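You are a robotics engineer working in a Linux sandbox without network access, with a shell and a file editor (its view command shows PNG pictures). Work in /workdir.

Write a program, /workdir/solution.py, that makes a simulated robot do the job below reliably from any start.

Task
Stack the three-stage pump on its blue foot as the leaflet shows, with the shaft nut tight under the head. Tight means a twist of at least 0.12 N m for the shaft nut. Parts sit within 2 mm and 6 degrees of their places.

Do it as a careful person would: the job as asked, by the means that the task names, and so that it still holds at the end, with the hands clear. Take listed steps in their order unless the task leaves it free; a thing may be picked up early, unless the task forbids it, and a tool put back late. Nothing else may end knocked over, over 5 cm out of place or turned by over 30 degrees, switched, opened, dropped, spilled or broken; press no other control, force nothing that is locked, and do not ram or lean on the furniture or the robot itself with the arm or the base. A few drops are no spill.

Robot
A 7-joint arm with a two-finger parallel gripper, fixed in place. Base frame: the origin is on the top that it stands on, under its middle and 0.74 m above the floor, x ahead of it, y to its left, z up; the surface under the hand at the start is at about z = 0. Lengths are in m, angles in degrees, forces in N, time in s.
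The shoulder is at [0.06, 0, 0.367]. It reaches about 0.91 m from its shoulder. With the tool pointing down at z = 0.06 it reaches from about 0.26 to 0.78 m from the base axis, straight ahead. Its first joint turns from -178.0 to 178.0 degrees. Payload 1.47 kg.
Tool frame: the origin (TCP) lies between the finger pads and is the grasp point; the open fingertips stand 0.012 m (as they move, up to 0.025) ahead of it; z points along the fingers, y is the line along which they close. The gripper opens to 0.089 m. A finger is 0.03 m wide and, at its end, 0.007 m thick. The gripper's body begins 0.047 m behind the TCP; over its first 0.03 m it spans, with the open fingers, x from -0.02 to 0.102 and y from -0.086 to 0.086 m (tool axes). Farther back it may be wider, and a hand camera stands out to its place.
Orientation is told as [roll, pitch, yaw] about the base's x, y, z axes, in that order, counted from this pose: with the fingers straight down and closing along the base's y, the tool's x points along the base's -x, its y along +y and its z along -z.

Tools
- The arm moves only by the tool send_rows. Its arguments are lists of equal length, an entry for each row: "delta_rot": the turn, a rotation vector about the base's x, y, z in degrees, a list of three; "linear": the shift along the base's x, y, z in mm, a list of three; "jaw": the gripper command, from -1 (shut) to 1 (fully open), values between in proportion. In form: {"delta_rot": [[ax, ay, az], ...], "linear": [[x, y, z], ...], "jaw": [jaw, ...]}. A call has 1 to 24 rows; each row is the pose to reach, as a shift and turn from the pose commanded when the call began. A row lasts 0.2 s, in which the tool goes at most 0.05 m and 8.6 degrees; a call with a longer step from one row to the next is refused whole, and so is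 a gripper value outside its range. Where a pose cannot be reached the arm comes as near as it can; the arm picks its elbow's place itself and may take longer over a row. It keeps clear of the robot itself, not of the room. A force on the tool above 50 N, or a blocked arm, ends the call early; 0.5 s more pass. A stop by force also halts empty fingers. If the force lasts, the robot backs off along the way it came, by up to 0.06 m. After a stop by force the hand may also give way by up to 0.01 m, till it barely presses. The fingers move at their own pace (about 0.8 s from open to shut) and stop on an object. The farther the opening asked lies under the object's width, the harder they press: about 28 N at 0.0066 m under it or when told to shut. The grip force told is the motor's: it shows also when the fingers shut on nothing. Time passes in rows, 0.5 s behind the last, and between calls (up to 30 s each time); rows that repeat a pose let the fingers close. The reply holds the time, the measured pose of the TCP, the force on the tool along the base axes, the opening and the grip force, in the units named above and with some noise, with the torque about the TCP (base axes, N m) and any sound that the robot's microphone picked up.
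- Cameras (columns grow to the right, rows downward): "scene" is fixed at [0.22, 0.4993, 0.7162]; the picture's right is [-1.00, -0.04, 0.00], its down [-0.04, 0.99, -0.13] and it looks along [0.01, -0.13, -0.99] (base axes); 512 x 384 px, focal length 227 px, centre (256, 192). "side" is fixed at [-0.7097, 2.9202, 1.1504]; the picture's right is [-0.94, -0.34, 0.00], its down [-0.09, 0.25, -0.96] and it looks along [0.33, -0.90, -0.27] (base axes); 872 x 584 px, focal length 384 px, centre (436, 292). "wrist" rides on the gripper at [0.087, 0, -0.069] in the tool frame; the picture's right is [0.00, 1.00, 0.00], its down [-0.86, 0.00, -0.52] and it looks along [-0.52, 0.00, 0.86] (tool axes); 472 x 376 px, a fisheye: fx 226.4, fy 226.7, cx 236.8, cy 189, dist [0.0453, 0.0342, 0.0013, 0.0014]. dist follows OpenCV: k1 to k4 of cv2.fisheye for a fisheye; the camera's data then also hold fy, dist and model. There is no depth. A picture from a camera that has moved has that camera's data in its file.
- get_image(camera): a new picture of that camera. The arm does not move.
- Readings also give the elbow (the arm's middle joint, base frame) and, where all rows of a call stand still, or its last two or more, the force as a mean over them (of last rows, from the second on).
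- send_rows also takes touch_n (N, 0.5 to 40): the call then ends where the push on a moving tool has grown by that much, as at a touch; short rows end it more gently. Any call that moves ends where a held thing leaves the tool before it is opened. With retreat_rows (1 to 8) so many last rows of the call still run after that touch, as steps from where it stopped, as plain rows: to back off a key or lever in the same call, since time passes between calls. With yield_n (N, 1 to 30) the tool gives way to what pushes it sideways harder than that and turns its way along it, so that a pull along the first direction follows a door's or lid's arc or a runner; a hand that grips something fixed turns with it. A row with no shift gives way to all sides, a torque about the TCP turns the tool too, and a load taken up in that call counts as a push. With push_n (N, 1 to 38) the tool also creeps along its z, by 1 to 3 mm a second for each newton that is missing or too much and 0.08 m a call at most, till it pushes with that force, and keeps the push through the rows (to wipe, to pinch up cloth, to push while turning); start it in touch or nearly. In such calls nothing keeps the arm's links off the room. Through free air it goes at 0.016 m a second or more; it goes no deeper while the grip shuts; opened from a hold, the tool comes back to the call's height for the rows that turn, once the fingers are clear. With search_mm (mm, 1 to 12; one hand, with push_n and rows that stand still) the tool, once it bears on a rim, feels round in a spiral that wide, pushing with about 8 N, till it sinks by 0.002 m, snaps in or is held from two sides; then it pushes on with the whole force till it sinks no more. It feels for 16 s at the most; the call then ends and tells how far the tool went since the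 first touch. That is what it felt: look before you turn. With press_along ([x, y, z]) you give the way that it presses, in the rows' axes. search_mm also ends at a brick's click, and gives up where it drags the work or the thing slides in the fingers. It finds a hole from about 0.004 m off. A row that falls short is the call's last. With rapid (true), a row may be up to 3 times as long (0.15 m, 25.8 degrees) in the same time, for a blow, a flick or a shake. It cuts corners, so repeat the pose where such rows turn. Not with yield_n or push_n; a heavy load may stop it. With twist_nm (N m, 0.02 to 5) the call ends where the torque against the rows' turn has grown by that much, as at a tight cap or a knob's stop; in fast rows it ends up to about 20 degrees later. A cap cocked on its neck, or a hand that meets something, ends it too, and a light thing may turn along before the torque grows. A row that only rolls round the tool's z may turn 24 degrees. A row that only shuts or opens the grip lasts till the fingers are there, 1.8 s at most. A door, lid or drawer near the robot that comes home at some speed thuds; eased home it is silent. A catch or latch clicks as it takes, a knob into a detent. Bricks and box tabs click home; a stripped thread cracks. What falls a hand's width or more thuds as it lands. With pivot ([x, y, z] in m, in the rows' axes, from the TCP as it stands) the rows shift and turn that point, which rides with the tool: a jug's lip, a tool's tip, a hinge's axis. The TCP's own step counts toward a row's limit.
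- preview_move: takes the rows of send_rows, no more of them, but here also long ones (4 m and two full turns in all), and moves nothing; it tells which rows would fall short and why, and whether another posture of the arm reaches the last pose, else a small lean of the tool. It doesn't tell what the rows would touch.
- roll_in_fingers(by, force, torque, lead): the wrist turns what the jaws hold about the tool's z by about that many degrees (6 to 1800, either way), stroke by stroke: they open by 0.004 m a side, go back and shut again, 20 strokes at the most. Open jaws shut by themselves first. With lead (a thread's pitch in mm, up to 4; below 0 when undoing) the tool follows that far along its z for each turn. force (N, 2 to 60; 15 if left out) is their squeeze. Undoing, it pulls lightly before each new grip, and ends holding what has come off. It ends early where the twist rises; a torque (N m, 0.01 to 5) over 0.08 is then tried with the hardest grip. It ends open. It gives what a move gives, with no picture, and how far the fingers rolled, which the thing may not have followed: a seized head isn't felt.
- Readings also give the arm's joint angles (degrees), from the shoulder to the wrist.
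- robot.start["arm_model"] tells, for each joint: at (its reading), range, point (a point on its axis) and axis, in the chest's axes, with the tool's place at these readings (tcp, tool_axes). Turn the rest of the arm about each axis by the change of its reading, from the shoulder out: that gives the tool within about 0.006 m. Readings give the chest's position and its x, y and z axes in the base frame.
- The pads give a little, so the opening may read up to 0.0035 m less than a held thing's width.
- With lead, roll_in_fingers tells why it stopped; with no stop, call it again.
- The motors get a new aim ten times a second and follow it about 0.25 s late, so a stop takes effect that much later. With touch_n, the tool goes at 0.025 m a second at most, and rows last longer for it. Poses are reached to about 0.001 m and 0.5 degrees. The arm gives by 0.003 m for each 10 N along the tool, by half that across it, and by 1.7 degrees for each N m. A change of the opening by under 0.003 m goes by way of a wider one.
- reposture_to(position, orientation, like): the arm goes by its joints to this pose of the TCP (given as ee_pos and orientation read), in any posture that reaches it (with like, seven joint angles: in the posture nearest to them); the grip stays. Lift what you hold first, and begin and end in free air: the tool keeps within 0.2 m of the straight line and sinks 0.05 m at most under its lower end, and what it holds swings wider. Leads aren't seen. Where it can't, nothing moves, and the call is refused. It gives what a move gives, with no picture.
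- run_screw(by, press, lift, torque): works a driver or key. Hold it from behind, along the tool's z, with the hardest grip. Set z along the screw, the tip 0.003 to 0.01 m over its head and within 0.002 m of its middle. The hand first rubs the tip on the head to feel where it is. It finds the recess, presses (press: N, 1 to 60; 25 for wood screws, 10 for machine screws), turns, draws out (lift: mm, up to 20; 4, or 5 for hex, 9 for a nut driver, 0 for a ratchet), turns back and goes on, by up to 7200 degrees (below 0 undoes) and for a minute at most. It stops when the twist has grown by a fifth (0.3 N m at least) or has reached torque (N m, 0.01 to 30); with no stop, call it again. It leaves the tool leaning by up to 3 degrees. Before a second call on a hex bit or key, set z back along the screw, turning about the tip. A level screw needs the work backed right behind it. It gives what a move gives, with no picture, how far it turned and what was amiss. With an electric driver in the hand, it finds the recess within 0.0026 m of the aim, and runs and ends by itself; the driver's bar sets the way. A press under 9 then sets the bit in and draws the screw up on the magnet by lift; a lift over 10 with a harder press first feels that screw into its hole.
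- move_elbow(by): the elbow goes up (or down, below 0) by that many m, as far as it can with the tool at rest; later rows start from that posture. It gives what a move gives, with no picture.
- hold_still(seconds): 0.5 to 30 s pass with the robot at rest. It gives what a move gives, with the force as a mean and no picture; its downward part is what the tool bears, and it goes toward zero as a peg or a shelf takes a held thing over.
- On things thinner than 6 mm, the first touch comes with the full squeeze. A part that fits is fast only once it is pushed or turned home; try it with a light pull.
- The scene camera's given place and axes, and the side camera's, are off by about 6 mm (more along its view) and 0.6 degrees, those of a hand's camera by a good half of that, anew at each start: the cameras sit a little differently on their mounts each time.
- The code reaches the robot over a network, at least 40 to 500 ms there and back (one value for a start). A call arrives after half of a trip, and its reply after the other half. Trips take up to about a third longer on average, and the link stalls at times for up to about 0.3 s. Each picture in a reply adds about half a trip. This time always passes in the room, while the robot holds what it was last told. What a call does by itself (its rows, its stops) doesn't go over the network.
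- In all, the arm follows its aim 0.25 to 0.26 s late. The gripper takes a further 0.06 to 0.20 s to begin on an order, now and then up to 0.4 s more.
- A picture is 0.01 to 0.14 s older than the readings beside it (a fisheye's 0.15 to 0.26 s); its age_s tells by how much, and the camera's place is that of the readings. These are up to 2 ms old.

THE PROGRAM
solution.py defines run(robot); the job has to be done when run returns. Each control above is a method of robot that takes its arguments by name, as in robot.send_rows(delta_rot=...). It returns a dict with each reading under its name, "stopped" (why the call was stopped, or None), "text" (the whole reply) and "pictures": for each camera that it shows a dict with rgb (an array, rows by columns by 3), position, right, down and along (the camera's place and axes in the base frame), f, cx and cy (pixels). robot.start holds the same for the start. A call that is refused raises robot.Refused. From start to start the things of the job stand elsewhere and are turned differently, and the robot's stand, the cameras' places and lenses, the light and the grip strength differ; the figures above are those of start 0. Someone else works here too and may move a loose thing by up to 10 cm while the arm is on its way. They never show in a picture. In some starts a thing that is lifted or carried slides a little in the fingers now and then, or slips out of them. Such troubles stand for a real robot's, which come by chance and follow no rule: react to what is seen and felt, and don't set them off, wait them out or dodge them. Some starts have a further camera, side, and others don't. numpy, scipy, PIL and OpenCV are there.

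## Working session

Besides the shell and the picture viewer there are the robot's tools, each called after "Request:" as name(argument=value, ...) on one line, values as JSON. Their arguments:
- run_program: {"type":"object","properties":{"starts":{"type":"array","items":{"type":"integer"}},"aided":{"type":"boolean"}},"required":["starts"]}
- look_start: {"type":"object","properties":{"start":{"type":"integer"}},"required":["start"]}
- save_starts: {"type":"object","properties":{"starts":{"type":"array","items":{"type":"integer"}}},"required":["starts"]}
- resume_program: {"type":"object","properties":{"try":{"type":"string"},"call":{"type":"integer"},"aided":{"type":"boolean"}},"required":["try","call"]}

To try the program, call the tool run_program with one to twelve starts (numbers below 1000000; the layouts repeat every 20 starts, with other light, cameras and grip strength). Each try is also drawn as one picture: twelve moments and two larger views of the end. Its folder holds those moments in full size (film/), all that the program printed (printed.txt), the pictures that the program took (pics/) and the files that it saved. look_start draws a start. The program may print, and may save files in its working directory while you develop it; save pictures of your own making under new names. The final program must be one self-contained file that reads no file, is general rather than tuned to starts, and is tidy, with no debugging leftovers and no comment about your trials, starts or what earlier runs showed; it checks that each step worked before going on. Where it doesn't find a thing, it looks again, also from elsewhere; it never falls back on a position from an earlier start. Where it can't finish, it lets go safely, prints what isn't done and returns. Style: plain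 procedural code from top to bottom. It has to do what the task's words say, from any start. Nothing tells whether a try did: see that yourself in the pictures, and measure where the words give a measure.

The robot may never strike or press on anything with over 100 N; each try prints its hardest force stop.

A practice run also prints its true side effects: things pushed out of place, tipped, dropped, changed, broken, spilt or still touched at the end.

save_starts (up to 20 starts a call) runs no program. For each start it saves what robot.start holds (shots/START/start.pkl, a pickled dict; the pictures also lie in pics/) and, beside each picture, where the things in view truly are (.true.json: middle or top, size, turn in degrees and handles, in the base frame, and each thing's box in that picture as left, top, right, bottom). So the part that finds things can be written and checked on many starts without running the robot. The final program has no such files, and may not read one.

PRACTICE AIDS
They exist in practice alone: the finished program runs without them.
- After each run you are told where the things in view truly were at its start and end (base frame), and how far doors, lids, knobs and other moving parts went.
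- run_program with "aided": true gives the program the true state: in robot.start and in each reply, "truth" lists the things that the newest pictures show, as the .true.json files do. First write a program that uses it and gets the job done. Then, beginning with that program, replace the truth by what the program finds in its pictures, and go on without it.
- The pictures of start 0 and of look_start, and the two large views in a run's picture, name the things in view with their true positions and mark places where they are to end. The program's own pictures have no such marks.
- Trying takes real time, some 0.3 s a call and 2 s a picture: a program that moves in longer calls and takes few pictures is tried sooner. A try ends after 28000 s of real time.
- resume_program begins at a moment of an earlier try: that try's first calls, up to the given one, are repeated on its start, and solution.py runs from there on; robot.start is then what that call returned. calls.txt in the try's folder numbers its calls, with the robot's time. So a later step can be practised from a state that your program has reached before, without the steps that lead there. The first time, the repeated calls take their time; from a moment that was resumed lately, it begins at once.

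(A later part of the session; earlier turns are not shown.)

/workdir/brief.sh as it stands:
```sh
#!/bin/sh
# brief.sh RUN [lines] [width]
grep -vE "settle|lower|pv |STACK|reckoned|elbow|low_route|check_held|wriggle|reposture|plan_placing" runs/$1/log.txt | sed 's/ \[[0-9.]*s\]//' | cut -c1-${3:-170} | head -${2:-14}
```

```bash
cd /workdir && grep -n "DROP" runs/054_start544/log.txt runs/054_start551/log.txt runs/054_start540/log.txt | cut -c1-170; echo; ./brief.sh 054_start544 400 170 | awk '/DROP/{n++} n>=1' | grep -vE "fit_part|slide_on" | head -50
```

```text
runs/054_start544/log.txt:11:#69 DROP spacer at 106 top 33 [(119, 8, 180)]
runs/054_start544/log.txt:92:#197 DROP spacer at 78 top 66 [(176, 11, 90)]
runs/054_start551/log.txt:12:#70 DROP spacer at 0 top 33 [(288, 10, 90)]
runs/054_start540/log.txt:11:#69 DROP spacer at 26 top 33 [(91, 11, 90)]

#69 DROP spacer at 106 top 33 [(119, 8, 180)]
SNAP drop1 call 69
#69 t102 put_on (False, [0.023])
#75 t108 look_near [('spa', 0.64, 0.41, 10.7), ('spa', 0.179, 0.339, 7.8), ('spa', 0.543, 0.38, 1.0), ([0.64, 0.41, 0.008], 0), ([0.543, 0.38, 0.008], 180)]
#79 t112 stray_in_view ([110.0, 50.0, 0.0], 0.91)
#79 t112 inspect (True, 'spacer', [0.62], None, [542.4, 380.4, 0.0], None, 'TRUE [543.0, 380.0, 8.0] yaw -160.0 tilt 180')
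#83 t116 plan_grip ('spacer', [542.4, 380.4], 'r', (0.61), 'turn', 30, (40, 0, 0.0), 13)
#87 t123 inspect (True, 'spacer', [0.67, 0.48], None, [543.5, 379.9, 0.0], None, 'TRUE [543.0, 380.0, 8.0] yaw -160.0 tilt 180')
#94 t134 pick off [-15.1, 0.0, 29.6] centre [542.9, 379.0, 56.3] tiltvec [-0.0, 0.0] flats 60.0 w 0.0204
    #104 row 9: TOUCHo [] [428.7, 324.5, 55.4] [-0.3, -0.4, 1.0] 0.0204
#105 t152 put_on (True, [0.023])
#111 t162 seen_on_shaft (True, 'spacer', True, [0.74, 0.0], [0.0, 0.0, 0.0], 0, [([-0.3, -0.0, 0.0], 180, 171.0)])
#115 t168 plan_grip ('chamber', [274.5, 349.0], 'r', (0.41), 'turn', 0, (40, -1, 0.0), 12)
#118 t173 inspect (True, 'chamber', [1.17], None, [278.1, 350.4, 0.0], None, 'TRUE [278.0, 351.0, 19.0] yaw 156.0 tilt 0')
#125 t184 pick off [-23.7, 42.8, 39.9] centre [279.1, 350.7, 70.5] tiltvec [-0.5, 0.1] flats 0.4 w 0.0074
    #137 row 10: TOUCH [] [401.9, 357.0, 74.1] [-0.9, 0.0, 0.0] 0.0074
#142 t211 put_on (True, [0.028])
#148 t219 seen_on_shaft (True, 'chamber', True, [1.15, 1.0], [0.0, 0.3, -0.7], (0.5), [([-0.3, -0.0, 0.0], 0, 139.0)])
#152 t224 plan_grip ('impeller', [668.7, 275.5], 'r', (0.67), 'turn', 0, (40, 0, 0.0), 15)
#155 t229 inspect (True, 'impeller', [0.61], None, [667.0, 272.4, 0.0], (8.1), 'TRUE [667.0, 273.0, 8.0] yaw -110.0 tilt 0')
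#162 t238 pick off [-18.3, 0.0, 32.9] centre [666.2, 273.2, 59.1] tiltvec [0.1, 0.0] flats 8.1 w 0.0219
    #171 row 10: TOUCH [] [428.1, 328.7, 76.3] [-0.2, -1.8, -0.4] 0.0219
#172 t257 put_on (True, [0.039])
#178 t266 seen_on_shaft (True, 'impeller', True, [0.77, 1.0], [0.1, 0.0, -0.0], (1.4), [([-0.3, -0.0, 0.0], 0, -120.0)])
#182 t276 plan_grip ('spacer', [640.6, 406.9], 'r', (0.71), 'turn', 15, (40, 0, 0.0), 15)
#185 t281 inspect (True, 'spacer', [0.59, 0.39], None, [639.7, 409.1, 0.0], None, 'TRUE [640.0, 410.0, 8.0] yaw -16.0 tilt 0')
#191 t291 pick off [-14.8, 0.0, 29.0] centre [638.4, 408.0, 56.5] tiltvec [0.8, 0.2] flats 0.4 w 0.0211
    #194 stop  [('heard', 'thud')] [477.8, 305.0, 177.4] [0.1, -0.3, -0.1] 0.037
#197 DROP spacer at 78 top 66 [(176, 11, 90)]
SNAP drop2 call 197
#197 t298 put_on (False, [0.055])
#203 t305 seen_on_shaft (False, 'spacer', False, [-0.02, 0.0], [0.0, 0.0, 72.0], 0, [])
#207 t309 look_near [('spa', 0.18, 0.339, 8.8), ('spa', 0.524, 0.176, 1.0), ([0.524, 0.178, 0.011], 90)]
#211 t312 stray_in_view ([110.0, -18.0, 0.0], 0.57)
#211 t312 inspect (True, 'spacer', [0.43], None, [542.2, 311.9, 0.0], None, 'TRUE [524.0, 178.0, 11.0] yaw -26.0 tilt 90')
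#215 t317 plan_grip ('spacer', [542.2, 311.9], 'r', (0.57), 'turn', 45, (40, 0, 0.0), 13)
#218 t322 inspect (True, 'spacer', [0.56, 0.43], None, [547.4, 307.8, 0.0], None, '')
#224 t330 pick None
#225 t330 plan_grip ('spacer', [547.4, 307.8], 'r', (0.58), 'turn', 60, (40, 0, 0.0), 2)
#228 t332 inspect (True, 'spacer', [0.64, 0.48], None, [540.4, 306.7, 0.0], None, 'TRUE [179.0, 339.0, 8.0] yaw -120.0 tilt 0')
    #231 row 9: TOUCHo [] [542.2, 299.8, 35.3] [0.1, 0.7, 0.9] 0.0362
#232 t339 pick None
#233 t339 plan_grip ('spacer', [540.4, 306.7], 'r', (0.57), 'turn', 75, (40, 0, 0.0), 3)
#236 t342 inspect (True, 'spacer', [0.77, 0.52], None, [542.5, 307.5, 0.0], None, 'TRUE [179.0, 339.0, 8.0] yaw -120.0 tilt 0')
    #239 row 9: TOUCHo [] [544.1, 301.6, 35.4] [-0.6, -0.2, 0.7] 0.0362
#240 t348 pick None
#241 t348 plan_grip ('spacer', [542.5, 307.5], 'r', (0.57), 'turn', 90, (40, 0, 0.0), 3)
#244 t351 inspect (True, 'spacer', [0.72, 0.48], None, [542.7, 307.7, 0.0], None, 'TRUE [179.0, 339.0, 8.0] yaw -120.0 tilt 0')
#250 t359 pick None
#251 t359 plan_grip ('spacer', [542.7, 307.7], 'r', (0.57), 'turn', 105, (40, 0, 0.0), 3)
```

```bash
cd /workdir && ./brief.sh 054_start551 600 190 | tail -45
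```

```text
#105 t165 plan_grip ('spacer', [612.3, -124.9], 'r', (0.57), 'turn', 15, (40, 0, 0.0), 2)
#108 t168 inspect (True, 'spacer', [0.57, 0.36], None, [612.4, -125.0, 0.0], None, 'TRUE [793.0, -22.0, 10.0] yaw 69.0 tilt 90')
    #111 row 9: TOUCHo [] [605.2, -125.8, 35.2] [0.7, 0.4, 0.7] 0.0358
#112 t176 pick None
#113 t176 plan_grip ('spacer', [612.4, -125.0], 'r', (0.57), 'turn', 30, (40, 0, 0.0), 2)
#116 t178 inspect (True, 'spacer', [0.5, 0.4], None, [612.6, -125.1, 0.0], None, 'TRUE [793.0, -22.0, 10.0] yaw 69.0 tilt 90')
#120 t186 pick None
#121 t186 plan_grip ('spacer', [612.6, -125.1], 'r', (0.57), 'turn', 45, (40, 0, 0.0), 3)
#125 t192 inspect (True, 'spacer', [0.46, 0.37], None, [607.0, -126.3, 0.0], None, 'TRUE [793.0, -22.0, 10.0] yaw 69.0 tilt 90')
#131 t201 pick None
#132 t201 plan_grip ('spacer', [607.0, -126.3], 'r', (0.56), 'turn', 60, (40, 0, 0.0), 2)
#135 t204 inspect (True, 'spacer', [0.55, 0.35], None, [604.1, -124.0, 0.0], None, 'TRUE [793.0, -22.0, 10.0] yaw 69.0 tilt 90')
    #138 row 10: TOUCH [] [600.0, -130.3, 35.4] [-0.5, -0.1, 0.8] 0.036
#139 t212 pick None
#140 t212 plan_grip ('spacer', [604.1, -124.0], 'r', (0.56), 'turn', 0, (40, 0, 0.0), 12)
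#143 t217 inspect (True, 'spacer', [0.57, 0.44], None, [604.1, -123.5, 0.0], None, 'TRUE [793.0, -22.0, 10.0] yaw 69.0 tilt 90')
    #146 row 10: TOUCH [] [597.0, -120.3, 35.4] [0.0, 0.3, 0.0] 0.036
#147 t224 pick None
#151 t234 plan_grip ('spacer', [604.1, -123.5], 'r', (0.56), 'turn', 15, (40, 0, 0.0), 12)
#155 t241 inspect (True, 'spacer', [0.57, 0.4], None, [603.6, -124.0, 0.0], None, 'TRUE [793.0, -22.0, 10.0] yaw 69.0 tilt 90')
#161 t251 pick None
#162 t251 plan_grip ('spacer', [603.6, -124.0], 'r', (0.56), 'turn', -60, (40, 0, 0.0), 14)
    #163 LOWELBOW send_rows [0.237, 0.2342, 0.3961] [62.2, 79.4, -63.3, 114.7, 59.1, 27.4, 46.7]
#166 t259 inspect (True, 'spacer', [0.56, 0.44], None, [601.6, -121.9, 0.0], None, 'TRUE [793.0, -22.0, 10.0] yaw 69.0 tilt 90')
#171 t267 pick None
#175 t272 plan_grip ('spacer', [601.6, -121.9], 'r', (0.56), 'turn', 30, (40, 0, 0.0), 12)
#178 t277 inspect (True, 'spacer', [0.51, 0.38], None, [602.5, -123.9, 0.0], None, 'TRUE [793.0, -22.0, 10.0] yaw 69.0 tilt 90')
#183 t285 pick None
#187 t290 plan_grip ('spacer', [602.5, -123.9], 'r', (0.56), 'turn', 75, (40, 0, 0.0), 14)
#190 t295 inspect (True, 'spacer', [0.55, 0.37], None, [595.2, -123.1, 0.0], None, 'TRUE [793.0, -22.0, 10.0] yaw 69.0 tilt 90')
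#196 t305 pick None
#197 t305 plan_grip ('spacer', [595.2, -123.1], 'r', (0.55), 'turn', 90, (40, 0, 0.0), 3)
#200 t308 inspect (True, 'spacer', [0.6, 0.41], None, [593.3, -122.1, 0.0], None, 'TRUE [793.0, -22.0, 10.0] yaw 69.0 tilt 90')
    #206 row 2: the held thing left the tool; the commanded pose is now the measured one [] [591.5, -126.8, 49.6] [0.6, -0.6, 2.0] 0.036
#206 t317 pick None
#207 t317 plan_grip ('spacer', [593.3, -122.1], 'r', (0.55), 'turn', 105, (40, 0, 0.0), 2)
#210 t320 inspect (True, 'spacer', [0.65, 0.43], None, [591.3, -121.3, 0.0], None, 'TRUE [793.0, -22.0, 10.0] yaw 69.0 tilt 90')
#216 t329 pick None
#217 t329 plan_grip ('spacer', [591.3, -121.3], 'r', (0.54), 'turn', 45, (40, 0, 0.0), 12)
#220 t333 inspect (True, 'spacer', [0.5, 0.35], None, [589.1, -120.7, 0.0], None, 'TRUE [793.0, -22.0, 10.0] yaw 69.0 tilt 90')
#226 t343 pick None
#230 t348 plan_grip ('spacer', [589.1, -120.7], 'r', (0.54), 'turn', -75, (40, 0, 0.0), 14)
#233 t353 inspect (True, 'spacer', [0.57, 0.42], None, [585.8, -114.6, 0.0], None, 'TRUE [793.0, -22.0, 10.0] yaw 69.0 tilt 90')
#239 t362 pick None
#240 t364 back_off (False, [])
```

```bash
cd /workdir && cat slips.py | head -40; cat anom.py; ls runs | sed 's/_start.*//' | uniq -c | tr '\n' ' '
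```

```text
import sys,re,glob
for d in sorted(sum([[x[:-8] for x in glob.glob(f'runs/{a}/log.txt')] for a in sys.argv[1:]],[])):
    L=open(d+'/log.txt').read().split('\n'); kind=None
    for i,l in enumerate(L):
        m=re.search(r"plan_grip \[.*?\] \('(\w+)'",l)
        if m: kind=m.group(1)
        if 'left the tool' in l or re.search(r'pick \[.*w 0\.0$',l):
            pos=re.search(r'\[(-?[\d.]+, -?[\d.]+, -?[\d.]+)\]',l.split('centre')[-1])
            nxt=next((x for x in L[i:i+25] if 'look_near' in x or 'seen_on_shaft' in x),'')
            tr=re.findall(r'\(\[([-\d., ]+)\], (\d+)',nxt)
            p=[float(x)/1000 for x in pos.group(1).split(',')]
            tr=sorted(tr,key=lambda t:sum((float(a)-b)**2 for a,b in zip(t[0].split(',')[:2],p)))[:1]
            print(d[5:],re.search(r'#\d+',l).group(),kind,pos.group(1),'->','shaft' if 'seen_on' in nxt else '',tr)
import sys,re,glob
W=int(sys.argv[2]) if len(sys.argv)>2 else 150
MAX=int(sys.argv[3]) if len(sys.argv)>3 else 25
for d in sorted(glob.glob(f'runs/{sys.argv[1]}'),key=lambda s:int(s.split('start')[1])):
    L=open(d+'/log.txt').read().split('\n'); out=[]
    for l in L:
        l=re.sub(r' \[\d+\.\ds\]','',l).replace('the held thing left the tool; the commanded pose is now the measured one','LEFT').strip()
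        if 'LEFT' in l or 'thud' in l or 'crack' in l or re.search(r'(inspect|check_held|put_on|slide_on|screw_down|start_nut|tighten) \(False|seen_on_shaft \((False|True, .\w+., False)|regrip|look_near|look_closer|set_down|back_off|look_again|plan_\w+ None|logerr|NOTE|force above|blocked|LOWELBOW',l): out.append(l[:W])
    print('==',d,len(out),'|',[l.split("['")[1][:3] for l in L if 'fit_part' in l and "['" in l][-1:],open(d+'/printed.txt').read().strip().split('\n')[0][:80])
    for l in out[:MAX]: print('  ',l)
      1 002       1 003       1 004       1 005       1 006       1 007       1 008       1 009      10 010      12 011       1 012       1 013       1 014       1 015       8 016       1 017       1 018       1 019       6 020       8 021      10 022       2 023       1 024       1 025       1 026       1 027       1 028      12 029       1 030       1 032      12 033       1 034       1 035      12 036       1 037       1 038       1 039      12 040       1 041       1 042       1 043       1 044      12 045      12 046       1 047       1 048       1 049       1 050       1 051       1 052       1 053      10 054 
```

```bash
cd /workdir && for s in 540 547 554; do echo "== $s"; ./brief.sh 054_start$s 400 200 | awk '/DROP/{n++} n>=1' | grep -vE "slide_on|seen_on_shaft \(True|pick off|put_on \(True|inspect \(True, '(cha|imp)|TOUCH|'(chamber|impeller)', \[" | head -26; done
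```

```text
== 540
#69 DROP spacer at 26 top 33 [(91, 11, 90)]
SNAP drop1 call 69
#69 t107 put_on (False, [0.023])
#75 t118 seen_on_shaft (False, 'spacer', False, [0.0, 0.0], [0.0, 0.0, 104.0], 0, [])
#95 t141 look_near [('spa', 0.402, 0.398, 13.3), ('spa', 0.347, 0.633, 9.7), ('spa', 0.31, 0.357, 0.8), ([0.311, 0.354, 0.011], 90), ([0.348, 0.634, 0.008], 0), ([0.404, 0.4, 0.008], 0)]
#100 t147 stray_in_view ([-56.0, -22.0, 10.0], 0.5)
#100 t147 inspect (False, 'spacer', [0.18, 0.29], None, [274.1, 243.4, 10.0], None, 'TRUE [311.0, 354.0, 11.0] yaw 179.0 tilt 90')
#104 t150 stray_in_view ([-18.0, 88.0, 0.0], 0.49)
#104 t150 inspect (True, 'spacer', [0.27, 0.64], (90.0), [310.6, 354.8, 0.0], None, 'TRUE [311.0, 354.0, 11.0] yaw 179.0 tilt 90')
#105 t150 plan_grip ('spacer', [402.1, 398.4], 'r', (0.53), 'turn', 30, (40, 0, 0.0), 16)
#108 t157 inspect (True, 'spacer', [0.54, 0.4], None, [403.8, 399.7, 0.0], None, 'TRUE [404.0, 400.0, 8.0] yaw 31.0 tilt 0')
#130 t195 fit_part (False, ['spacer', 0.023])
#139 t210 pick None
#181 t284 fit_part (False, ['chamber', 0.028])
#208 t327 fit_part (False, ['impeller', 0.039])
#209 t327 plan_grip ('spacer', [345.3, 631.9], 'r', (0.69), 'turn', 0, (40, 0, 0.0), 20)
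#212 t334 inspect (True, 'spacer', [0.61, 0.41], None, [348.3, 633.8, 0.0], None, 'TRUE [348.0, 634.0, 8.0] yaw 90.0 tilt 0')
#237 t376 fit_part (False, ['spacer', 0.055])
#249 t390 look_near [('cha', 0.301, 0.408, 13.9), ('cha', 0.452, 0.502, 4.0), ([0.33, 0.265, 0.047], 0), ([0.451, 0.502, 0.019], 0), ([0.31, 0.409, 0.019], 0)]
#249 t390 pick None
#284 t448 fit_part (False, ['chamber', 0.06])
#317 t496 fit_part (False, ['impeller', 0.071])
#320 t505 plan_grip None
SNAP noplan call 320
#356 t563 stray_in_view ([-20.0, 96.0, 0.0], 0.48)
#356 t563 inspect (True, 'spacer', [0.36, 0.74], (90.0), [310.7, 355.0, 0.0], None, 'TRUE [311.0, 354.0, 11.0] yaw 179.0 tilt 90')
== 547
#68 DROP spacer at 27 top 33 [(318, 10, 90)]
SNAP drop1 call 68
#68 t108 put_on (False, [0.023])
#74 t115 seen_on_shaft (False, 'spacer', False, [-0.01, 0.0], [0.0, 0.0, 104.0], 0, [])
    #80 LOWELBOW send_rows [-0.1718, -0.1819, 0.4192] [-150.8, 83.7, 114.4, 135.5, -84.1, 89.7, 52.2]
#89 t132 look_near [('spa', 0.132, -0.465, 10.5), ('spa', 0.32, -0.731, 8.8), ('spa', 0.275, -0.151, 0.1), ([0.319, -0.732, 0.008], 0), ([0.275, -0.147, 0.01], 90)]
#94 t138 stray_in_view (None, 0.29)
#98 t141 stray_in_view (None, 0.26)
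#102 t144 stray_in_view (None, 0.16)
#106 t148 stray_in_view (None, 0.07)
#112 t155 plan_grip ('spacer', [131.8, -464.9], 'r', (0.47), 'turn', 0, (40, 0, 0.0), 15)
#115 t160 inspect (True, 'spacer', [0.51, 0.37], None, [132.1, -465.5, 0.0], None, 'TRUE [132.0, -466.0, 8.0] yaw 77.0 tilt 0')
#139 t202 fit_part (False, ['spacer', 0.023])
#143 t207 pick None
#147 t211 pick None
#179 t263 fit_part (False, ['chamber', 0.028])
#206 t307 fit_part (False, ['impeller', 0.039])
#210 t316 plan_grip ('spacer', [321.2, -729.1], 'r', (0.77), 'turn', 0, (40, 0, 0.0), 20)
#213 t323 inspect (True, 'spacer', [0.5, 0.37], None, [320.3, -731.4, 0.0], None, 'TRUE [319.0, -732.0, 8.0] yaw -177.0 tilt 0')
#226 DROP spacer at 0 top 66 [(30, 56, 90)]
SNAP drop2 call 226
#226 t344 put_on (False, [0.055])
#232 t351 seen_on_shaft (False, 'spacer', False, [0.03, 0.0], [0.0, 0.0, 72.0], 0, [([-10.8, -28.0, -7.0], 90, -169.0)])
#244 t362 look_near [('spa', 0.274, -0.152, 0.3), ([0.26, -0.493, 0.056], 90), ([0.275, -0.147, 0.01], 90)]
#248 t366 stray_in_view ([-12.0, -30.0, 46.2], 0.69)
#248 t366 inspect (True, 'spacer', [0.38, 0.62], (102.0), [260.4, -492.7, 46.2], None, 'TRUE [260.0, -493.0, 56.0] yaw -169.0 tilt 90')
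== 554
#227 DROP spacer at 26 top 66 [(28, 56, 90)]
SNAP drop1 call 227
#227 t410 put_on (False, [0.055])
#234 t420 seen_on_shaft (False, 'spacer', False, [0.06, 0.0], [0.0, 0.0, 72.0], 0, [([14.1, -24.2, -7.0], 90, 158.0)])
#250 t440 look_near [('spa', 0.194, -0.191, 9.8), ([0.193, -0.192, 0.008], 0), ([0.484, -0.169, 0.056], 90)]
#255 t446 stray_in_view ([14.0, -28.0, 46.2], 0.72)
#255 t446 inspect (True, 'spacer', [0.38, 0.75], (66.0), [483.4, -169.1, 46.2], None, 'TRUE [484.0, -169.0, 56.0] yaw 158.0 tilt 90')
#260 t456 plan_grip ('spacer', [483.4, -169.1], 'r', (0.46), 'turn', -32, (45, 0, 0.004), 9)
#263 t461 inspect (True, 'spacer', [0.27, 0.73], (66.0), [483.4, -168.9, 46.2], None, 'TRUE [484.0, -169.0, 56.0] yaw 158.0 tilt 90')
#267 t469 pick None
#271 t474 plan_grip ('spacer', [483.4, -168.9], 'r', (0.46), 'turn', -32, (45, 0, 0.004), 9)
#274 t479 inspect (True, 'spacer', [0.3, 0.83], (66.0), [483.1, -168.9, 46.2], None, 'TRUE [484.0, -169.0, 56.0] yaw 158.0 tilt 90')
#278 t487 pick None
#282 t492 plan_grip ('spacer', [483.1, -168.9], 'r', (0.46), 'turn', -47, (45, 0, 0.004), 9)
#285 t497 inspect (True, 'spacer', [0.27, 0.81], (66.0), [483.5, -168.5, 46.2], None, 'TRUE [484.0, -169.0, 56.0] yaw 158.0 tilt 90')
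#289 t505 pick None
#293 t509 plan_grip ('spacer', [483.5, -168.5], 'r', (0.46), 'turn', -32, (45, 0, 0.004), 9)
#296 t514 inspect (True, 'spacer', [0.27, 0.83], (66.0), [483.7, -169.0, 46.2], None, 'TRUE [484.0, -169.0, 56.0] yaw 158.0 tilt 90')
#300 t522 pick None
#304 t527 plan_grip ('spacer', [483.7, -169.0], 'r', (0.46), 'turn', -47, (45, 0, 0.004), 9)
#307 t532 inspect (True, 'spacer', [0.28, 0.83], (72.0), [483.4, -168.8, 46.2], None, 'TRUE [484.0, -169.0, 56.0] yaw 158.0 tilt 90')
#311 t539 pick None
#315 t544 plan_grip ('spacer', [483.4, -168.8], 'r', (0.46), 'turn', -41, (45, 0, 0.004), 9)
#318 t548 inspect (True, 'spacer', [0.28, 0.83], (66.0), [483.3, -168.9, 46.2], None, 'TRUE [484.0, -169.0, 56.0] yaw 158.0 tilt 90')
#322 t556 pick None
#326 t561 plan_grip ('spacer', [483.3, -168.9], 'r', (0.46), 'turn', -32, (45, 0, 0.004), 9)
```

```bash
cd /workdir && python3 slips.py '0[0-4]*' | cut -c1-130 | tail -62; sed -n '/^#260 /,/^#278 /p' runs/054_start554/log.txt | cut -c1-200
```

```text
012_start109 #167 impeller 474.1, 195.1, 185.3 ->  []
012_start109 #285 impeller 476.6, 170.1, 88.9 ->  []
012_start109 #355 impeller 472.9, 199.6, 201.3 ->  []
013_start109 #222 impeller 752.2, 399.2, 55.1 ->  []
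013_start109 #224 impeller 747.2, 396.8, 87.1 ->  []
016_start3 #516 impeller 428.3, 325.8, 183.2 ->  []
016_start3 #571 impeller 429.3, 323.7, 182.8 ->  []
016_start4 #496 head 775.4, 440.2, 68.2 ->  []
016_start4 #498 head 769.2, 436.5, 94.8 ->  []
016_start5 #308 chamber 231.1, 367.2, 192.8 ->  []
016_start6 #176 chamber 459.8, -70.2, 193.4 ->  []
016_start6 #423 head 627.9, -298.7, 68.1 ->  []
016_start6 #425 head 623.6, -297.0, 96.3 ->  []
020_start1 #521 spacer 294.4, -339.4, 178.6 -> shaft [('0.3, -0.2, 0.0', '0')]
021_start14 #362 spacer 378.0, -308.7, 58.7 ->  [('0.377, -0.289, 0.008', '180')]
021_start14 #471 impeller 595.6, -161.8, 157.2 ->  [('0.663, -0.171, 0.008', '0')]
022_start217 #447 head 446.2, -175.8, 150.8 ->  [('0.545, -0.213, 0.019', '0')]
022_start218 #229 chamber 171.5, 369.4, 105.7 ->  [('0.119, 0.401, 0.019', '0')]
029_start404 #425 head 624.1, 311.5, 102.3 ->  [('0.754, 0.395, 0.019', '0')]
029_start406 #181 chamber 400.7, -151.5, 190.0 ->  [('0.397, -0.198, 0.019', '0')]
029_start408 #157 spacer 430.7, 322.1, 178.3 -> shaft []
029_start408 #388 impeller 487.7, 244.7, 185.0 -> shaft []
029_start409 #123 impeller 444.2, 158.7, 57.4 ->  [('0.446, 0.159, 0.008', '0')]
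029_start409 #297 spacer 534.7, 357.7, 156.5 ->  [('0.543, 0.361, 0.008', '0')]
029_start410 #382 nut 464.1, -108.0, 72.6 ->  [('0.464, -0.108, 0.008', '0')]
029_start411 #156 spacer 526.2, -308.2, 58.3 ->  [('0.533, -0.311, 0.008', '0')]
029_start411 #344 impeller 607.9, -132.9, 96.7 ->  [('0.714, -0.204, 0.008', '0')]
033_start401 #274 chamber 200.3, -758.4, 68.8 ->  [('0.207, -0.749, 0.019', '0')]
033_start401 #293 chamber 283.0, -478.3, 107.4 ->  [('0.271, -0.365, 0.047', '0')]
033_start419 #263 spacer 375.4, -362.9, 178.0 -> shaft []
036_start401 #97 chamber 160.4, -546.4, 68.8 ->  [('0.171, -0.548, 0.019', '0')]
036_start401 #307 chamber 280.2, -473.9, 145.9 ->  [('0.265, -0.572, 0.019', '0')]
036_start401 #385 impeller 342.6, -116.7, 92.2 ->  [('0.353, -0.094, 0.008', '0')]
036_start420 #77 spacer 341.2, 273.4, 302.0 -> shaft []
036_start420 #481 nut 345.3, 164.1, 101.8 ->  [('0.374, 0.049, 0.008', '0')]
036_start421 #256 impeller 309.9, -365.8, 184.7 -> shaft []
036_start424 #492 head 623.2, 314.5, 100.2 ->  [('0.742, 0.416, 0.019', '0')]
036_start426 #162 spacer 457.8, -9.4, 179.4 -> shaft []
036_start426 #190 spacer 502.5, -47.8, 179.0 -> shaft []
036_start427 #161 spacer 319.3, -730.9, 56.8 ->  [('0.268, -0.708, 0.008', '180')]
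036_start427 #469 head 429.5, -111.0, 92.9 ->  [('0.437, -0.112, 0.019', '0')]
036_start427 #469 head 435.9, -113.0, 69.5 ->  [('0.437, -0.112, 0.019', '0')]
036_start428 #216 chamber 275.9, 416.4, 133.7 ->  [('0.223, 0.436, 0.019', '0')]
036_start428 #389 impeller 501.2, 217.4, 109.6 ->  [('0.627, 0.248, 0.008', '0')]
036_start428 #407 impeller 477.2, 204.3, 147.1 ->  [('0.556, 0.226, 0.008', '0')]
036_start429 #357 impeller 574.5, 358.2, 96.0 ->  [('0.6, 0.383, 0.008', '0')]
036_start429 #489 head 468.3, 321.5, 189.1 -> shaft []
039_start426 #324 spacer 447.2, 148.1, 81.0 ->  [('0.445, 0.099, 0.008', '0')]
039_start426 #352 spacer 451.6, 122.3, 96.6 ->  [('0.464, 0.078, 0.008', '0')]
040_start440 #305 chamber 376.2, 429.1, 113.7 ->  [('0.447, 0.524, 0.019', '0')]
040_start440 #356 impeller 317.7, 102.6, 92.0 ->  [('0.324, 0.095, 0.008', '0')]
040_start440 #411 nut 342.7, 163.0, 95.2 ->  [('0.371, 0.042, 0.008', '0')]
040_start444 #280 spacer 328.2, 327.3, 174.8 ->  [('0.303, 0.284, 0.011', '90')]
040_start461 #375 impeller 411.1, 131.1, 183.2 ->  [('0.352, 0.101, 0.008', '0')]
040_start466 #280 spacer 651.1, -109.4, 57.1 ->  [('0.643, -0.104, 0.008', '0')]
040_start477 #106 chamber 394.8, 127.5, 162.0 ->  [('0.374, 0.086, 0.019', '0')]
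040_start477 #594 head 611.1, -171.0, 100.0 ->  [('0.724, -0.247, 0.019', '0')]
046_start523 #166 chamber 140.3, 461.4, 98.2 ->  [('0.186, 0.454, 0.019', '0')]
046_start523 #332 impeller 434.3, 346.5, 183.2 -> shaft []
046_start531 #284 chamber 359.4, 173.2, 101.7 ->  [('0.299, 0.193, 0.019', '0')]
046_start531 #310 chamber 481.6, 167.7, 100.4 ->  [('0.359, 0.21, 0.019', '0')]
049_start523 #124 spacer 421.3, 351.9, 79.5 -> shaft [('1.7, 24.0, 0.0', '0')]
#260 t456 plan_grip [0.2s] ('spacer', [483.4, -169.1], 'r', (0.46), 'turn', -32, (45, 0, 0.004), 9)
#263 t461 inspect (True, 'spacer', [0.27, 0.73], (66.0), [483.4, -168.9, 46.2], None, 'TRUE [484.0, -169.0, 56.0] yaw 158.0 tilt 90')
#265 t464 settle [0.0s] ([0.3, 1.1, 0.2], [-0.2, 0.1, 0.2])
    #266 row 10: TOUCH [] [475.4, -156.3, 82.4] [-0.7, 0.2, 0.0] 0.0353
#267 t469 pick [1.0s] None
    #270 reposture_to {'position': [0.4805467849915799, -0.16012620532956467, 0.42], 'orientation': [0.0, 0.0, 159.1553096901651], 'like': [-20.844690309834906, -5, 0, 110, 0, 75, 0]} {'stopped': None
#271 t474 plan_grip [0.2s] ('spacer', [483.4, -168.9], 'r', (0.46), 'turn', -32, (45, 0, 0.004), 9)
#274 t479 inspect (True, 'spacer', [0.3, 0.83], (66.0), [483.1, -168.9, 46.2], None, 'TRUE [484.0, -169.0, 56.0] yaw 158.0 tilt 90')
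#276 t483 settle [0.0s] ([0.4, 0.1, 0.9], [-0.3, -0.1, -0.0])
    #277 row 10: TOUCH [] [476.0, -158.5, 84.6] [0.8, 0.1, -0.1] 0.0353
#278 t487 pick [1.1s] None
```

```bash
cd /workdir && cat ed.py; cat t_plan.py | head -30; ls runs/054_start540 runs/054_start540/pics | head -30; ./brief.sh 054_start540 400 200 | tail -12
```

```text
def sub(f,a,b):
    f='/workdir/src/'+f+'.py'; s=open(f).read(); assert s.count(a)==1,(f,a,s.count(a)); open(f,'w').write(s.replace(a,b))
def func(f,name,new):
    import re
    f='/workdir/src/'+f+'.py'; s=open(f).read(); a=s.index(f'def {name}('); m=re.search(r'\n\n\n(?=\S)|\n*\Z',s[a:])
    open(f,'w').write(s[:a]+new.strip('\n')+s[a+m.start():])
from lib import *
import sys
class Rob:
    Refused=KeyError
    def preview_move(s,**k): return {}
def loadsnap(p):
    j,n=pickle.load(open(p,'rb')); j.robot=Rob(); return j
def why(j,kind,n=12):
    for c in L.grip_choices(j,kind)[:n]:
        t,d,lean,side=c; m=list(L.grip_moves(j,*c)); s=f"{np.round(t.place[:2],3)} turn {L.wrap(d-L.azimuth(t.place)):.0f} lean {lean} side {side} moves {len(m)}"
        pos,ax=L.grip_pose(kind,t.place,d,lean,side); g=L.to_polar(pos,ax)
        s+=f" wrist {np.linalg.norm(pos-ax[:,2]*0.247-L.SHOULDER-L.UP*0.367):.2f}"
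        hand=L.placed(L.hand_balls(L.GRIPS[kind].opening),pos,ax)
        s+=f" room {L.room_gap(j,hand,t):.3f} pump {L.pump_gap(j,hand):.3f}"
        for hover,grip,way in m[:1]:
            s+=f" arm {L.arm_passes(j,L.through([L.polar_pose(j),hover,grip]))} route {L.find_route(j,hover,L.GRIPS[kind].opening,then=[grip,*way]) is not None}"
        print(s)
if __name__=='__main__':
    j=loadsnap(sys.argv[1]); print(j.reading['joint angles'],j.foot,[(t.kind,np.round(t.place[:2],3).tolist(),round(t.doubt,3)) for t in j.things]); why(j,sys.argv[2],int(sys.argv[3]))
runs/054_start540:
all.py
calls.txt
film
film.png
log.txt
pics
printed.txt
snap_drop1.pkl
snap_noplan.pkl
solution.py

runs/054_start540/pics:
000_scene.json
000_scene.png
000_side.json
000_side.png
000_wrist.json
000_wrist.png
005_wrist.json
005_wrist.png
009_wrist.json
009_wrist.png
012_wrist.json
012_wrist.png
016_wrist.json
016_wrist.png
020_wrist.json
020_wrist.png
023_wrist.json
#453 t679 plan_grip ('spacer', [294.2, 361.3], 'r', (0.43), 'turn', 21, (0, 0, 0.0), 5)
#456 t683 inspect (True, 'spacer', [0.15, 0.43], (174.0), [304.8, 363.7, 0.0], None, 'TRUE [311.0, 354.0, 11.0] yaw 179.0 tilt 90')
#456 t683 pick None
#457 t683 plan_grip ('spacer', [304.8, 363.7], 'r', (0.44), 'turn', 13, (0, 0, 0.0), 2)
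#460 t687 inspect (True, 'spacer', [0.2, 0.51], (162.0), [293.6, 366.1, 0.0], None, 'TRUE [311.0, 354.0, 11.0] yaw 179.0 tilt 90')
    #463 row 4: TOUCHo [] [294.5, 367.4, 63.2] [1.0, -0.5, 0.5] 0.0264
#464 t692 pick None
#465 t692 plan_grip ('spacer', [293.6, 366.1], 'r', (0.43), 'turn', 0, (-20, 0, 0.0), 3)
#468 t695 inspect (True, 'spacer', [0.24, 0.62], (168.0), [296.3, 362.1, 0.0], None, 'TRUE [311.0, 354.0, 11.0] yaw 179.0 tilt 90')
    #471 row 8: TOUCHo [] [297.3, 364.9, 50.2] [0.5, 0.1, -0.4] 0.0356
#472 t701 pick None
#473 t703 back_off (False, [])
```

```bash
cd /workdir && ./brief.sh 054_start540 400 200 | awk '/SNAP noplan/{n++} n>=1' | head -24; cat mont.py crop.py; ls runs/054_start540/pics | grep wrist.png | tail -32 | tr '\n' ' '
```

```text
SNAP noplan call 320
#356 t563 stray_in_view ([-20.0, 96.0, 0.0], 0.48)
#356 t563 inspect (True, 'spacer', [0.36, 0.74], (90.0), [310.7, 355.0, 0.0], None, 'TRUE [311.0, 354.0, 11.0] yaw 179.0 tilt 90')
#356 t563 look_again [('spa', 0.311, 0.355, 19.8), ('cha', 0.301, 0.408, 14.6), ('hea', 0.192, 0.132, 12.4), ('nut', 0.363, -0.081, 8.2), ('imp', 0.28, -0.051, 7.7)]
#356 t563 pick None
#356 t563 plan_grip None
#389 t610 stray_in_view ([-20.0, 96.0, 0.0], 0.49)
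#389 t610 inspect (True, 'spacer', [0.35, 0.72], (0.0), [308.9, 359.8, 0.0], None, 'TRUE [311.0, 354.0, 11.0] yaw 179.0 tilt 90')
#389 t610 look_again [('spa', 0.309, 0.36, 29.4), ('hea', 0.196, 0.13, 16.4), ('nut', 0.36, -0.077, 14.8), ('imp', 0.279, -0.045, 12.6), ('cha', 0.058, 0.161, 0.1)]
#389 t610 pick None
#390 t610 plan_grip ('spacer', [308.9, 359.8], 'r', (0.44), 'turn', 35, (-20, 0, 0.0), 8)
#393 t614 inspect (True, 'spacer', [0.26, 0.45], (0.0), [310.5, 351.9, 0.0], None, 'TRUE [330.0, 265.0, 31.0] yaw 41.0 tilt 0')
#393 t614 pick None
#394 t614 plan_grip ('spacer', [310.5, 351.9], 'r', (0.43), 'turn', -145, (45, 0, 0.0), 30)
#398 t624 inspect (True, 'spacer', [0.19, 0.47], (0.0), [308.9, 357.0, 0.0], None, 'TRUE [311.0, 354.0, 11.0] yaw 179.0 tilt 90')
    #401 row 7: TOUCHo [] [310.1, 364.4, 55.0] [0.1, 0.5, 0.6] 0.0363
#402 t630 pick None
#413 t630 plan_grip ('spacer', [308.9, 357.0], 'r', (0.44), 'turn', -130, (45, 0, 0.0), 3)
#416 t634 inspect (True, 'spacer', [0.2, 0.44], (90.0), [310.7, 354.6, 0.0], None, 'TRUE [311.0, 354.0, 11.0] yaw 179.0 tilt 90')
#416 t634 pick None
#417 t634 plan_grip ('spacer', [310.7, 354.6], 'r', (0.43), 'turn', 35, (-20, 0, 0.0), 28)
#421 t644 inspect (True, 'spacer', [0.22, 0.68], (0.0), [310.9, 356.5, 0.0], None, 'TRUE [330.0, 265.0, 31.0] yaw 41.0 tilt 0')
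#421 t644 pick None
#422 t644 plan_grip ('spacer', [310.9, 356.5], 'r', (0.44), 'turn', 35, (-20, 0, 0.0), 1)
import sys,pickle,cv2,numpy as np
def mont(ims,cols,out,labels=None):
    h=max(i.shape[0] for i in ims); w=max(i.shape[1] for i in ims)
    rows=(len(ims)+cols-1)//cols
    M=np.zeros((rows*h,cols*w,3),np.uint8)
    for k,i in enumerate(ims):
        if i.ndim==2: i=np.dstack([i]*3)
        i=np.ascontiguousarray(i[:,:,::-1]).astype(np.uint8)
        if labels: cv2.putText(i,str(labels[k]),(4,16),0,0.55,(0,0,255),2)
        M[k//cols*h:k//cols*h+i.shape[0],k%cols*w:k%cols*w+i.shape[1]]=i
    cv2.imwrite(out,M)
def load(d,n,cam='wrist'): return pickle.load(open(f'{d}/{n}.pkl','rb'))['pictures'][cam]
if __name__=='__main__':
    d=sys.argv[1]; sc=float(sys.argv[2]); cols=int(sys.argv[3]); names=sys.argv[4:]
    mont([cv2.resize(load(d,n)['rgb'],None,fx=sc,fy=sc,interpolation=cv2.INTER_CUBIC) for n in names],cols,'tmp/m.png',names)
# crop.py out half scale run:call:x,y,z ...
from lib import *
import sys
half,scale=int(sys.argv[2]),int(sys.argv[3]); tiles=[]
for a in sys.argv[4:]:
    run,call,p=a.split(':'); v=view_of(fakejob(),pic(run,near(run,int(call))))
    u,w=L.project(v,np.array(eval(p))/1000).round().astype(int)
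    im=cv2.copyMakeBorder(v.lens['rgb'],half,half,half,half,0)[w:w+2*half,u:u+2*half]
    tiles.append(cv2.resize(im,None,fx=scale,fy=scale,interpolation=cv2.INTER_CUBIC))
n=max(1,1500//tiles[0].shape[1])
while len(tiles)>n and len(tiles)%n: tiles.append(0*tiles[0])
cv2.imwrite(sys.argv[1],np.vstack([np.hstack(tiles[i:i+n]) for i in range(0,len(tiles),n)])[:,:,::-1])
376_wrist.png 379_wrist.png 382_wrist.png 385_wrist.png 389_wrist.png 392_wrist.png 395_wrist.png 400_wrist.png 405_wrist.png 408_wrist.png 411_wrist.png 414_wrist.png 417_wrist.png 420_wrist.png 423_wrist.png 426_wrist.png 429_wrist.png 435_wrist.png 439_wrist.png 444_wrist.png 463_wrist.png 468_wrist.png 472_wrist.png 476_wrist.png 483_wrist.png 487_wrist.png 492_wrist.png 496_wrist.png 500_wrist.png 504_wrist.png 508_wrist.png 516_wrist.png 
```

```bash
cd /workdir && python3 - <<'E'
import cv2,numpy as np
ims=[cv2.imread(f'runs/054_start540/pics/{n}_wrist.png') for n in ('389','414','417','420')]
ims=[cv2.resize(i,None,fx=1.4,fy=1.4,interpolation=cv2.INTER_CUBIC) for i in ims]
cv2.imwrite('tmp/m.png',np.vstack([np.hstack(ims[:2]),np.hstack(ims[2:])]))
E
```

```text
(no output)
```

View /workdir/tmp/m.png

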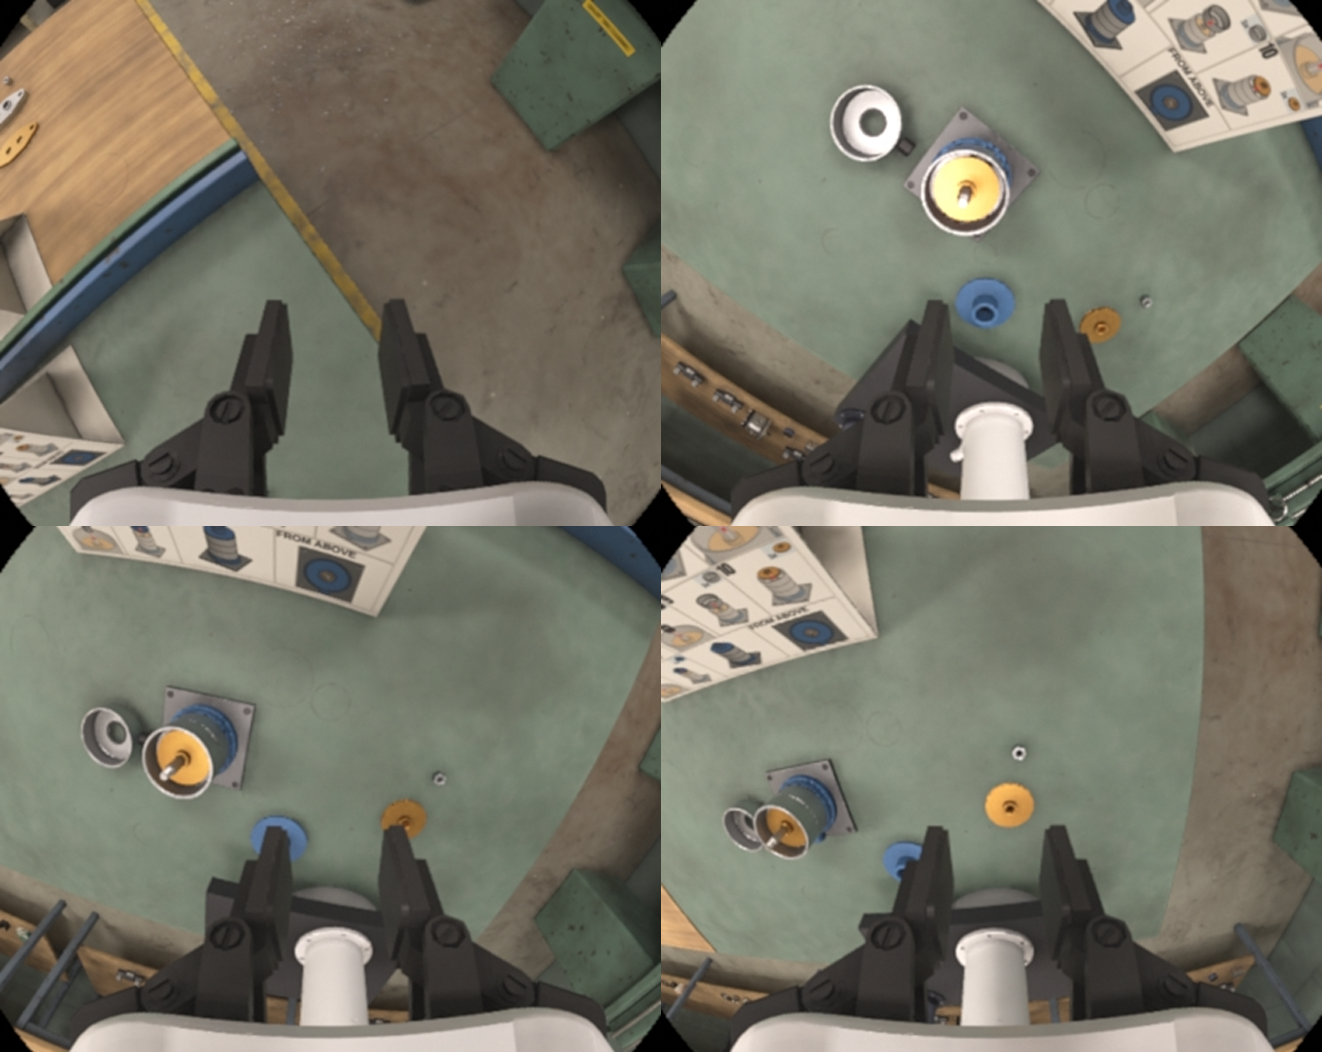

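```bash
cd /workdir && for s in 550 557 559 541; do echo "== $s"; ./brief.sh 054_start$s 600 180 | awk '/DROP nut/{n++} n>=1' | grep -E "DROP|stray|look_near|inspect|look_again|SNAP" | head -10; done; grep -h "stray_in_view" -A1 runs/054_*/log.txt | grep -v "^--" | sed 's/ \[[0-9.]*s\]//' | grep -A1 "stray_in_view (\[" | grep -v "^--" | cut -c1-150 | paste - - | grep spacer | awk '{print}' | cut -c1-220
```

```text
== 550
#638 DROP nut at 79 top 130 [(107, 9, 90)]
SNAP drop4 call 638
#648 t1068 look_near [('nut', 0.488, 0.128, 1.0), ([0.488, 0.127, 0.009], 90)]
#652 t1072 stray_in_view ([-64.0, 14.0, 10.0], 0.69)
#652 t1072 inspect (True, 'nut', [0.13, 0.4], (54.0), [336.1, 78.2, 10.0], None, 'TRUE [488.0, 127.0, 9.0] yaw 60.0 tilt 90')
#659 t1082 inspect (True, 'nut', [0.36, 0.28], None, [319.1, 69.5, 10.0], (9.7), 'TRUE [488.0, 127.0, 9.0] yaw 60.0 tilt 90')
#673 t1101 inspect (True, 'nut', [0.45, 0.41], None, [306.7, 73.6, 10.0], (37.6), 'TRUE [488.0, 127.0, 9.0] yaw 60.0 tilt 90')
#685 t1119 inspect (True, 'nut', [0.81, 0.28], None, [319.0, 67.2, 10.0], (21.1), '')
#690 t1125 inspect (True, 'nut', [0.75, 0.25], None, [320.3, 66.7, 10.0], (20.5), '')
SNAP noplan call 703
== 557
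#652 DROP nut at 40 top 130 [(239, 9, 90)]
SNAP drop3 call 652
#663 t993 look_near [('nut', 0.623, -0.186, 1.0), ([0.623, -0.187, 0.009], 90)]
#667 t996 stray_in_view ([66.0, 12.0, 10.0], 0.62)
#667 t996 inspect (True, 'nut', [0.58, 0.39], None, [509.2, -35.7, 10.0], (5.3), 'TRUE [623.0, -187.0, 9.0] yaw -28.0 tilt 90')
#672 t1006 inspect (True, 'nut', [0.79, 0.43], None, [515.5, -37.5, 10.0], (49.4), 'TRUE [623.0, -187.0, 9.0] yaw -28.0 tilt 90')
#677 t1016 inspect (True, 'nut', [0.56, 0.42], None, [527.6, -34.6, 10.0], (46.0), 'TRUE [623.0, -187.0, 9.0] yaw -28.0 tilt 90')
#681 t1019 inspect (True, 'nut', [0.57, 0.43], None, [529.3, -34.6, 10.0], (37.7), 'TRUE [623.0, -187.0, 9.0] yaw -28.0 tilt 90')
#685 t1023 inspect (True, 'nut', [0.6, 0.41], None, [530.1, -36.5, 10.0], (23.2), 'TRUE [623.0, -187.0, 9.0] yaw -28.0 tilt 90')
#689 t1027 inspect (True, 'nut', [0.61, 0.45], None, [530.6, -40.7, 10.0], (47.4), 'TRUE [623.0, -187.0, 9.0] yaw -28.0 tilt 90')
== 559
#530 DROP nut at 52 top 130 [(211, 9, 90)]
SNAP drop4 call 530
#544 t819 look_near [('nut', 0.273, -0.278, 0.7), ([0.533, -0.391, 0.009], 90)]
#548 t822 stray_in_view ([54.0, 38.0, 10.0], 0.58)
#548 t822 inspect (False, 'nut', [0.16, 0.25], None, [384.0, -297.5, 10.0], None, 'TRUE [533.0, -391.0, 9.0] yaw -88.0 tilt 90')
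#552 t826 stray_in_view ([-54.0, 52.0, 10.0], 0.66)
#552 t826 inspect (True, 'nut', [0.84, 0.48], None, [274.7, -285.1, 10.0], (26.6), 'TRUE [533.0, -391.0, 9.0] yaw -88.0 tilt 90')
#564 t844 inspect (True, 'nut', [0.83, 0.46], None, [271.7, -280.0, 10.0], (33.2), 'TRUE [533.0, -391.0, 9.0] yaw -88.0 tilt 90')
#579 t864 inspect (True, 'nut', [0.71, 0.25], None, [274.0, -280.4, 10.0], (27.5), 'TRUE [533.0, -391.0, 9.0] yaw -88.0 tilt 90')
#583 t868 inspect (True, 'nut', [0.7, 0.27], None, [274.0, -280.4, 10.0], (39.2), 'TRUE [533.0, -391.0, 9.0] yaw -88.0 tilt 90')
== 541
#437 DROP nut at 105 top 130 [(110, 8, 0)]
SNAP drop2 call 437
#443 t792 look_near [('nut', 0.329, -0.457, 1.0), ([0.329, -0.458, 0.008], 0)]
#447 t796 stray_in_view ([60.0, -96.0, 0.0], 0.78)
#447 t796 inspect (True, 'nut', [1.63, 0.57], None, [329.6, -457.1, 0.0], (26.5), 'TRUE [329.0, -458.0, 8.0] yaw -154.0 tilt 0')
#451 t805 inspect (True, 'nut', [1.61, 0.54], None, [329.5, -457.8, 0.0], (26.5), 'TRUE [329.0, -458.0, 8.0] yaw -154.0 tilt 0')
#468 t838 inspect (True, 'nut', [0.85, 0.37], None, [255.3, -534.0, 0.0], (4.2), 'TRUE [255.0, -534.0, 8.0] yaw 125.0 tilt 0')
#472 t843 inspect (True, 'nut', [0.86, 0.36], None, [255.2, -534.3, 0.0], (5.0), 'TRUE [255.0, -534.0, 8.0] yaw 125.0 tilt 0')
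#556 t1115 inspect (True, 'head', [0.59], None, [220.2, 29.7, 0.0], None, 'TRUE [219.0, 30.0, 19.0] yaw 82.0 tilt 0')
#100 t147 stray_in_view ([-56.0, -22.0, 10.0], 0.5)	#100 t147 inspect (False, 'spacer', [0.18, 0.29], None, [274.1, 243.4, 10.0], None, 'TRUE [311.0, 354.0, 11.0] yaw 179.0 tilt 90')
#104 t150 stray_in_view ([-18.0, 88.0, 0.0], 0.49)	#104 t150 inspect (True, 'spacer', [0.27, 0.64], (90.0), [310.6, 354.8, 0.0], None, 'TRUE [311.0, 354.0, 11.0] yaw 179.0 tilt 90')
#356 t563 stray_in_view ([-20.0, 96.0, 0.0], 0.48)	#356 t563 inspect (True, 'spacer', [0.36, 0.74], (90.0), [310.7, 355.0, 0.0], None, 'TRUE [311.0, 354.0, 11.0] yaw 179.0 tilt 90')
#389 t610 stray_in_view ([-20.0, 96.0, 0.0], 0.49)	#389 t610 inspect (True, 'spacer', [0.35, 0.72], (0.0), [308.9, 359.8, 0.0], None, 'TRUE [311.0, 354.0, 11.0] yaw 179.0 tilt 90')
#88 t120 stray_in_view ([108.0, 80.0, 0.0], 0.51)	#88 t120 inspect (True, 'spacer', [0.44], None, [649.7, 9.1, 0.0], None, 'TRUE [612.0, 64.0, 8.0] yaw 122.0 tilt 0')
#79 t112 stray_in_view ([110.0, 50.0, 0.0], 0.91)	#79 t112 inspect (True, 'spacer', [0.62], None, [542.4, 380.4, 0.0], None, 'TRUE [543.0, 380.0, 8.0] yaw -160.0 tilt 180')
#211 t312 stray_in_view ([110.0, -18.0, 0.0], 0.57)	#211 t312 inspect (True, 'spacer', [0.43], None, [542.2, 311.9, 0.0], None, 'TRUE [524.0, 178.0, 11.0] yaw -26.0 tilt 90')
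#248 t366 stray_in_view ([-12.0, -30.0, 46.2], 0.69)	#248 t366 inspect (True, 'spacer', [0.38, 0.62], (102.0), [260.4, -492.7, 46.2], None, 'TRUE [260.0, -493.0, 56.0] yaw -169.0 tilt 90')
#116 t175 stray_in_view ([0.0, 30.0, 23.0], 0.97)	#116 t175 inspect (True, 'spacer', [0.43, 0.44], (174.0), [398.5, 99.9, 23.0], None, 'TRUE [399.0, 97.0, 31.0] yaw 39.0 tilt 0')
#278 t454 stray_in_view ([36.0, 110.0, 0.0], 0.67)	#278 t454 inspect (True, 'spacer', [0.31], None, [432.4, 183.4, 0.0], None, 'TRUE [434.0, 187.0, 11.0] yaw -38.0 tilt 90')
#447 t736 stray_in_view ([-64.0, 48.0, 0.0], 0.79)	#447 t736 inspect (True, 'spacer', [0.36, 0.78], (114.0), [333.5, 118.8, 0.0], None, 'TRUE [333.0, 119.0, 11.0] yaw -154.0 tilt 90')
#487 t800 stray_in_view ([-60.0, 52.0, 0.0], 0.81)	#487 t800 inspect (True, 'spacer', [0.35, 0.78], (132.0), [336.4, 123.6, 0.0], None, 'TRUE [337.0, 123.0, 11.0] yaw -135.0 tilt 90')
#93 t147 stray_in_view ([108.0, -82.0, 0.0], 0.57)	#93 t147 inspect (True, 'spacer', [0.27, 0.38], (174.0), [612.8, -122.3, 0.0], None, 'TRUE [793.0, -22.0, 10.0] yaw 69.0 tilt 90')
#255 t446 stray_in_view ([14.0, -28.0, 46.2], 0.72)	#255 t446 inspect (True, 'spacer', [0.38, 0.75], (66.0), [483.4, -169.1, 46.2], None, 'TRUE [484.0, -169.0, 56.0] yaw 158.0 tilt 90')
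#104 t143 stray_in_view ([-82.0, 110.0, 0.0], 0.68)	#104 t143 inspect (True, 'spacer', [0.13, 0.49], (0.0), [358.8, 83.4, 0.0], None, 'TRUE [267.0, 12.0, 8.0] yaw -111.0 tilt 0')
#318 t470 stray_in_view ([-18.0, 28.0, 46.2], 0.48)	#318 t470 inspect (True, 'spacer', [0.19, 0.42], (30.0), [418.8, -7.7, 46.2], None, 'TRUE [540.0, -23.0, 8.0] yaw 120.0 tilt 180')
#92 t125 stray_in_view ([-68.0, 110.0, 0.0], 0.97)	#92 t125 inspect (True, 'spacer', [0.51], None, [262.1, -226.8, 0.0], None, 'TRUE [260.0, -226.0, 8.0] yaw -155.0 tilt 0')
#226 t340 stray_in_view ([-26.0, 98.0, 0.0], 0.76)	#226 t340 inspect (True, 'spacer', [0.44, 0.65], (138.0), [303.9, -236.1, 0.0], None, 'TRUE [303.0, -235.0, 8.0] yaw -46.0 tilt 180')
#393 t586 stray_in_view ([0.0, 34.0, 78.2], 0.47)	#393 t586 inspect (True, 'spacer', [0.17, 0.42], (12.0), [324.4, -302.1, 78.2], None, 'TRUE [483.0, -352.0, 8.0] yaw -133.0 tilt 0')
```

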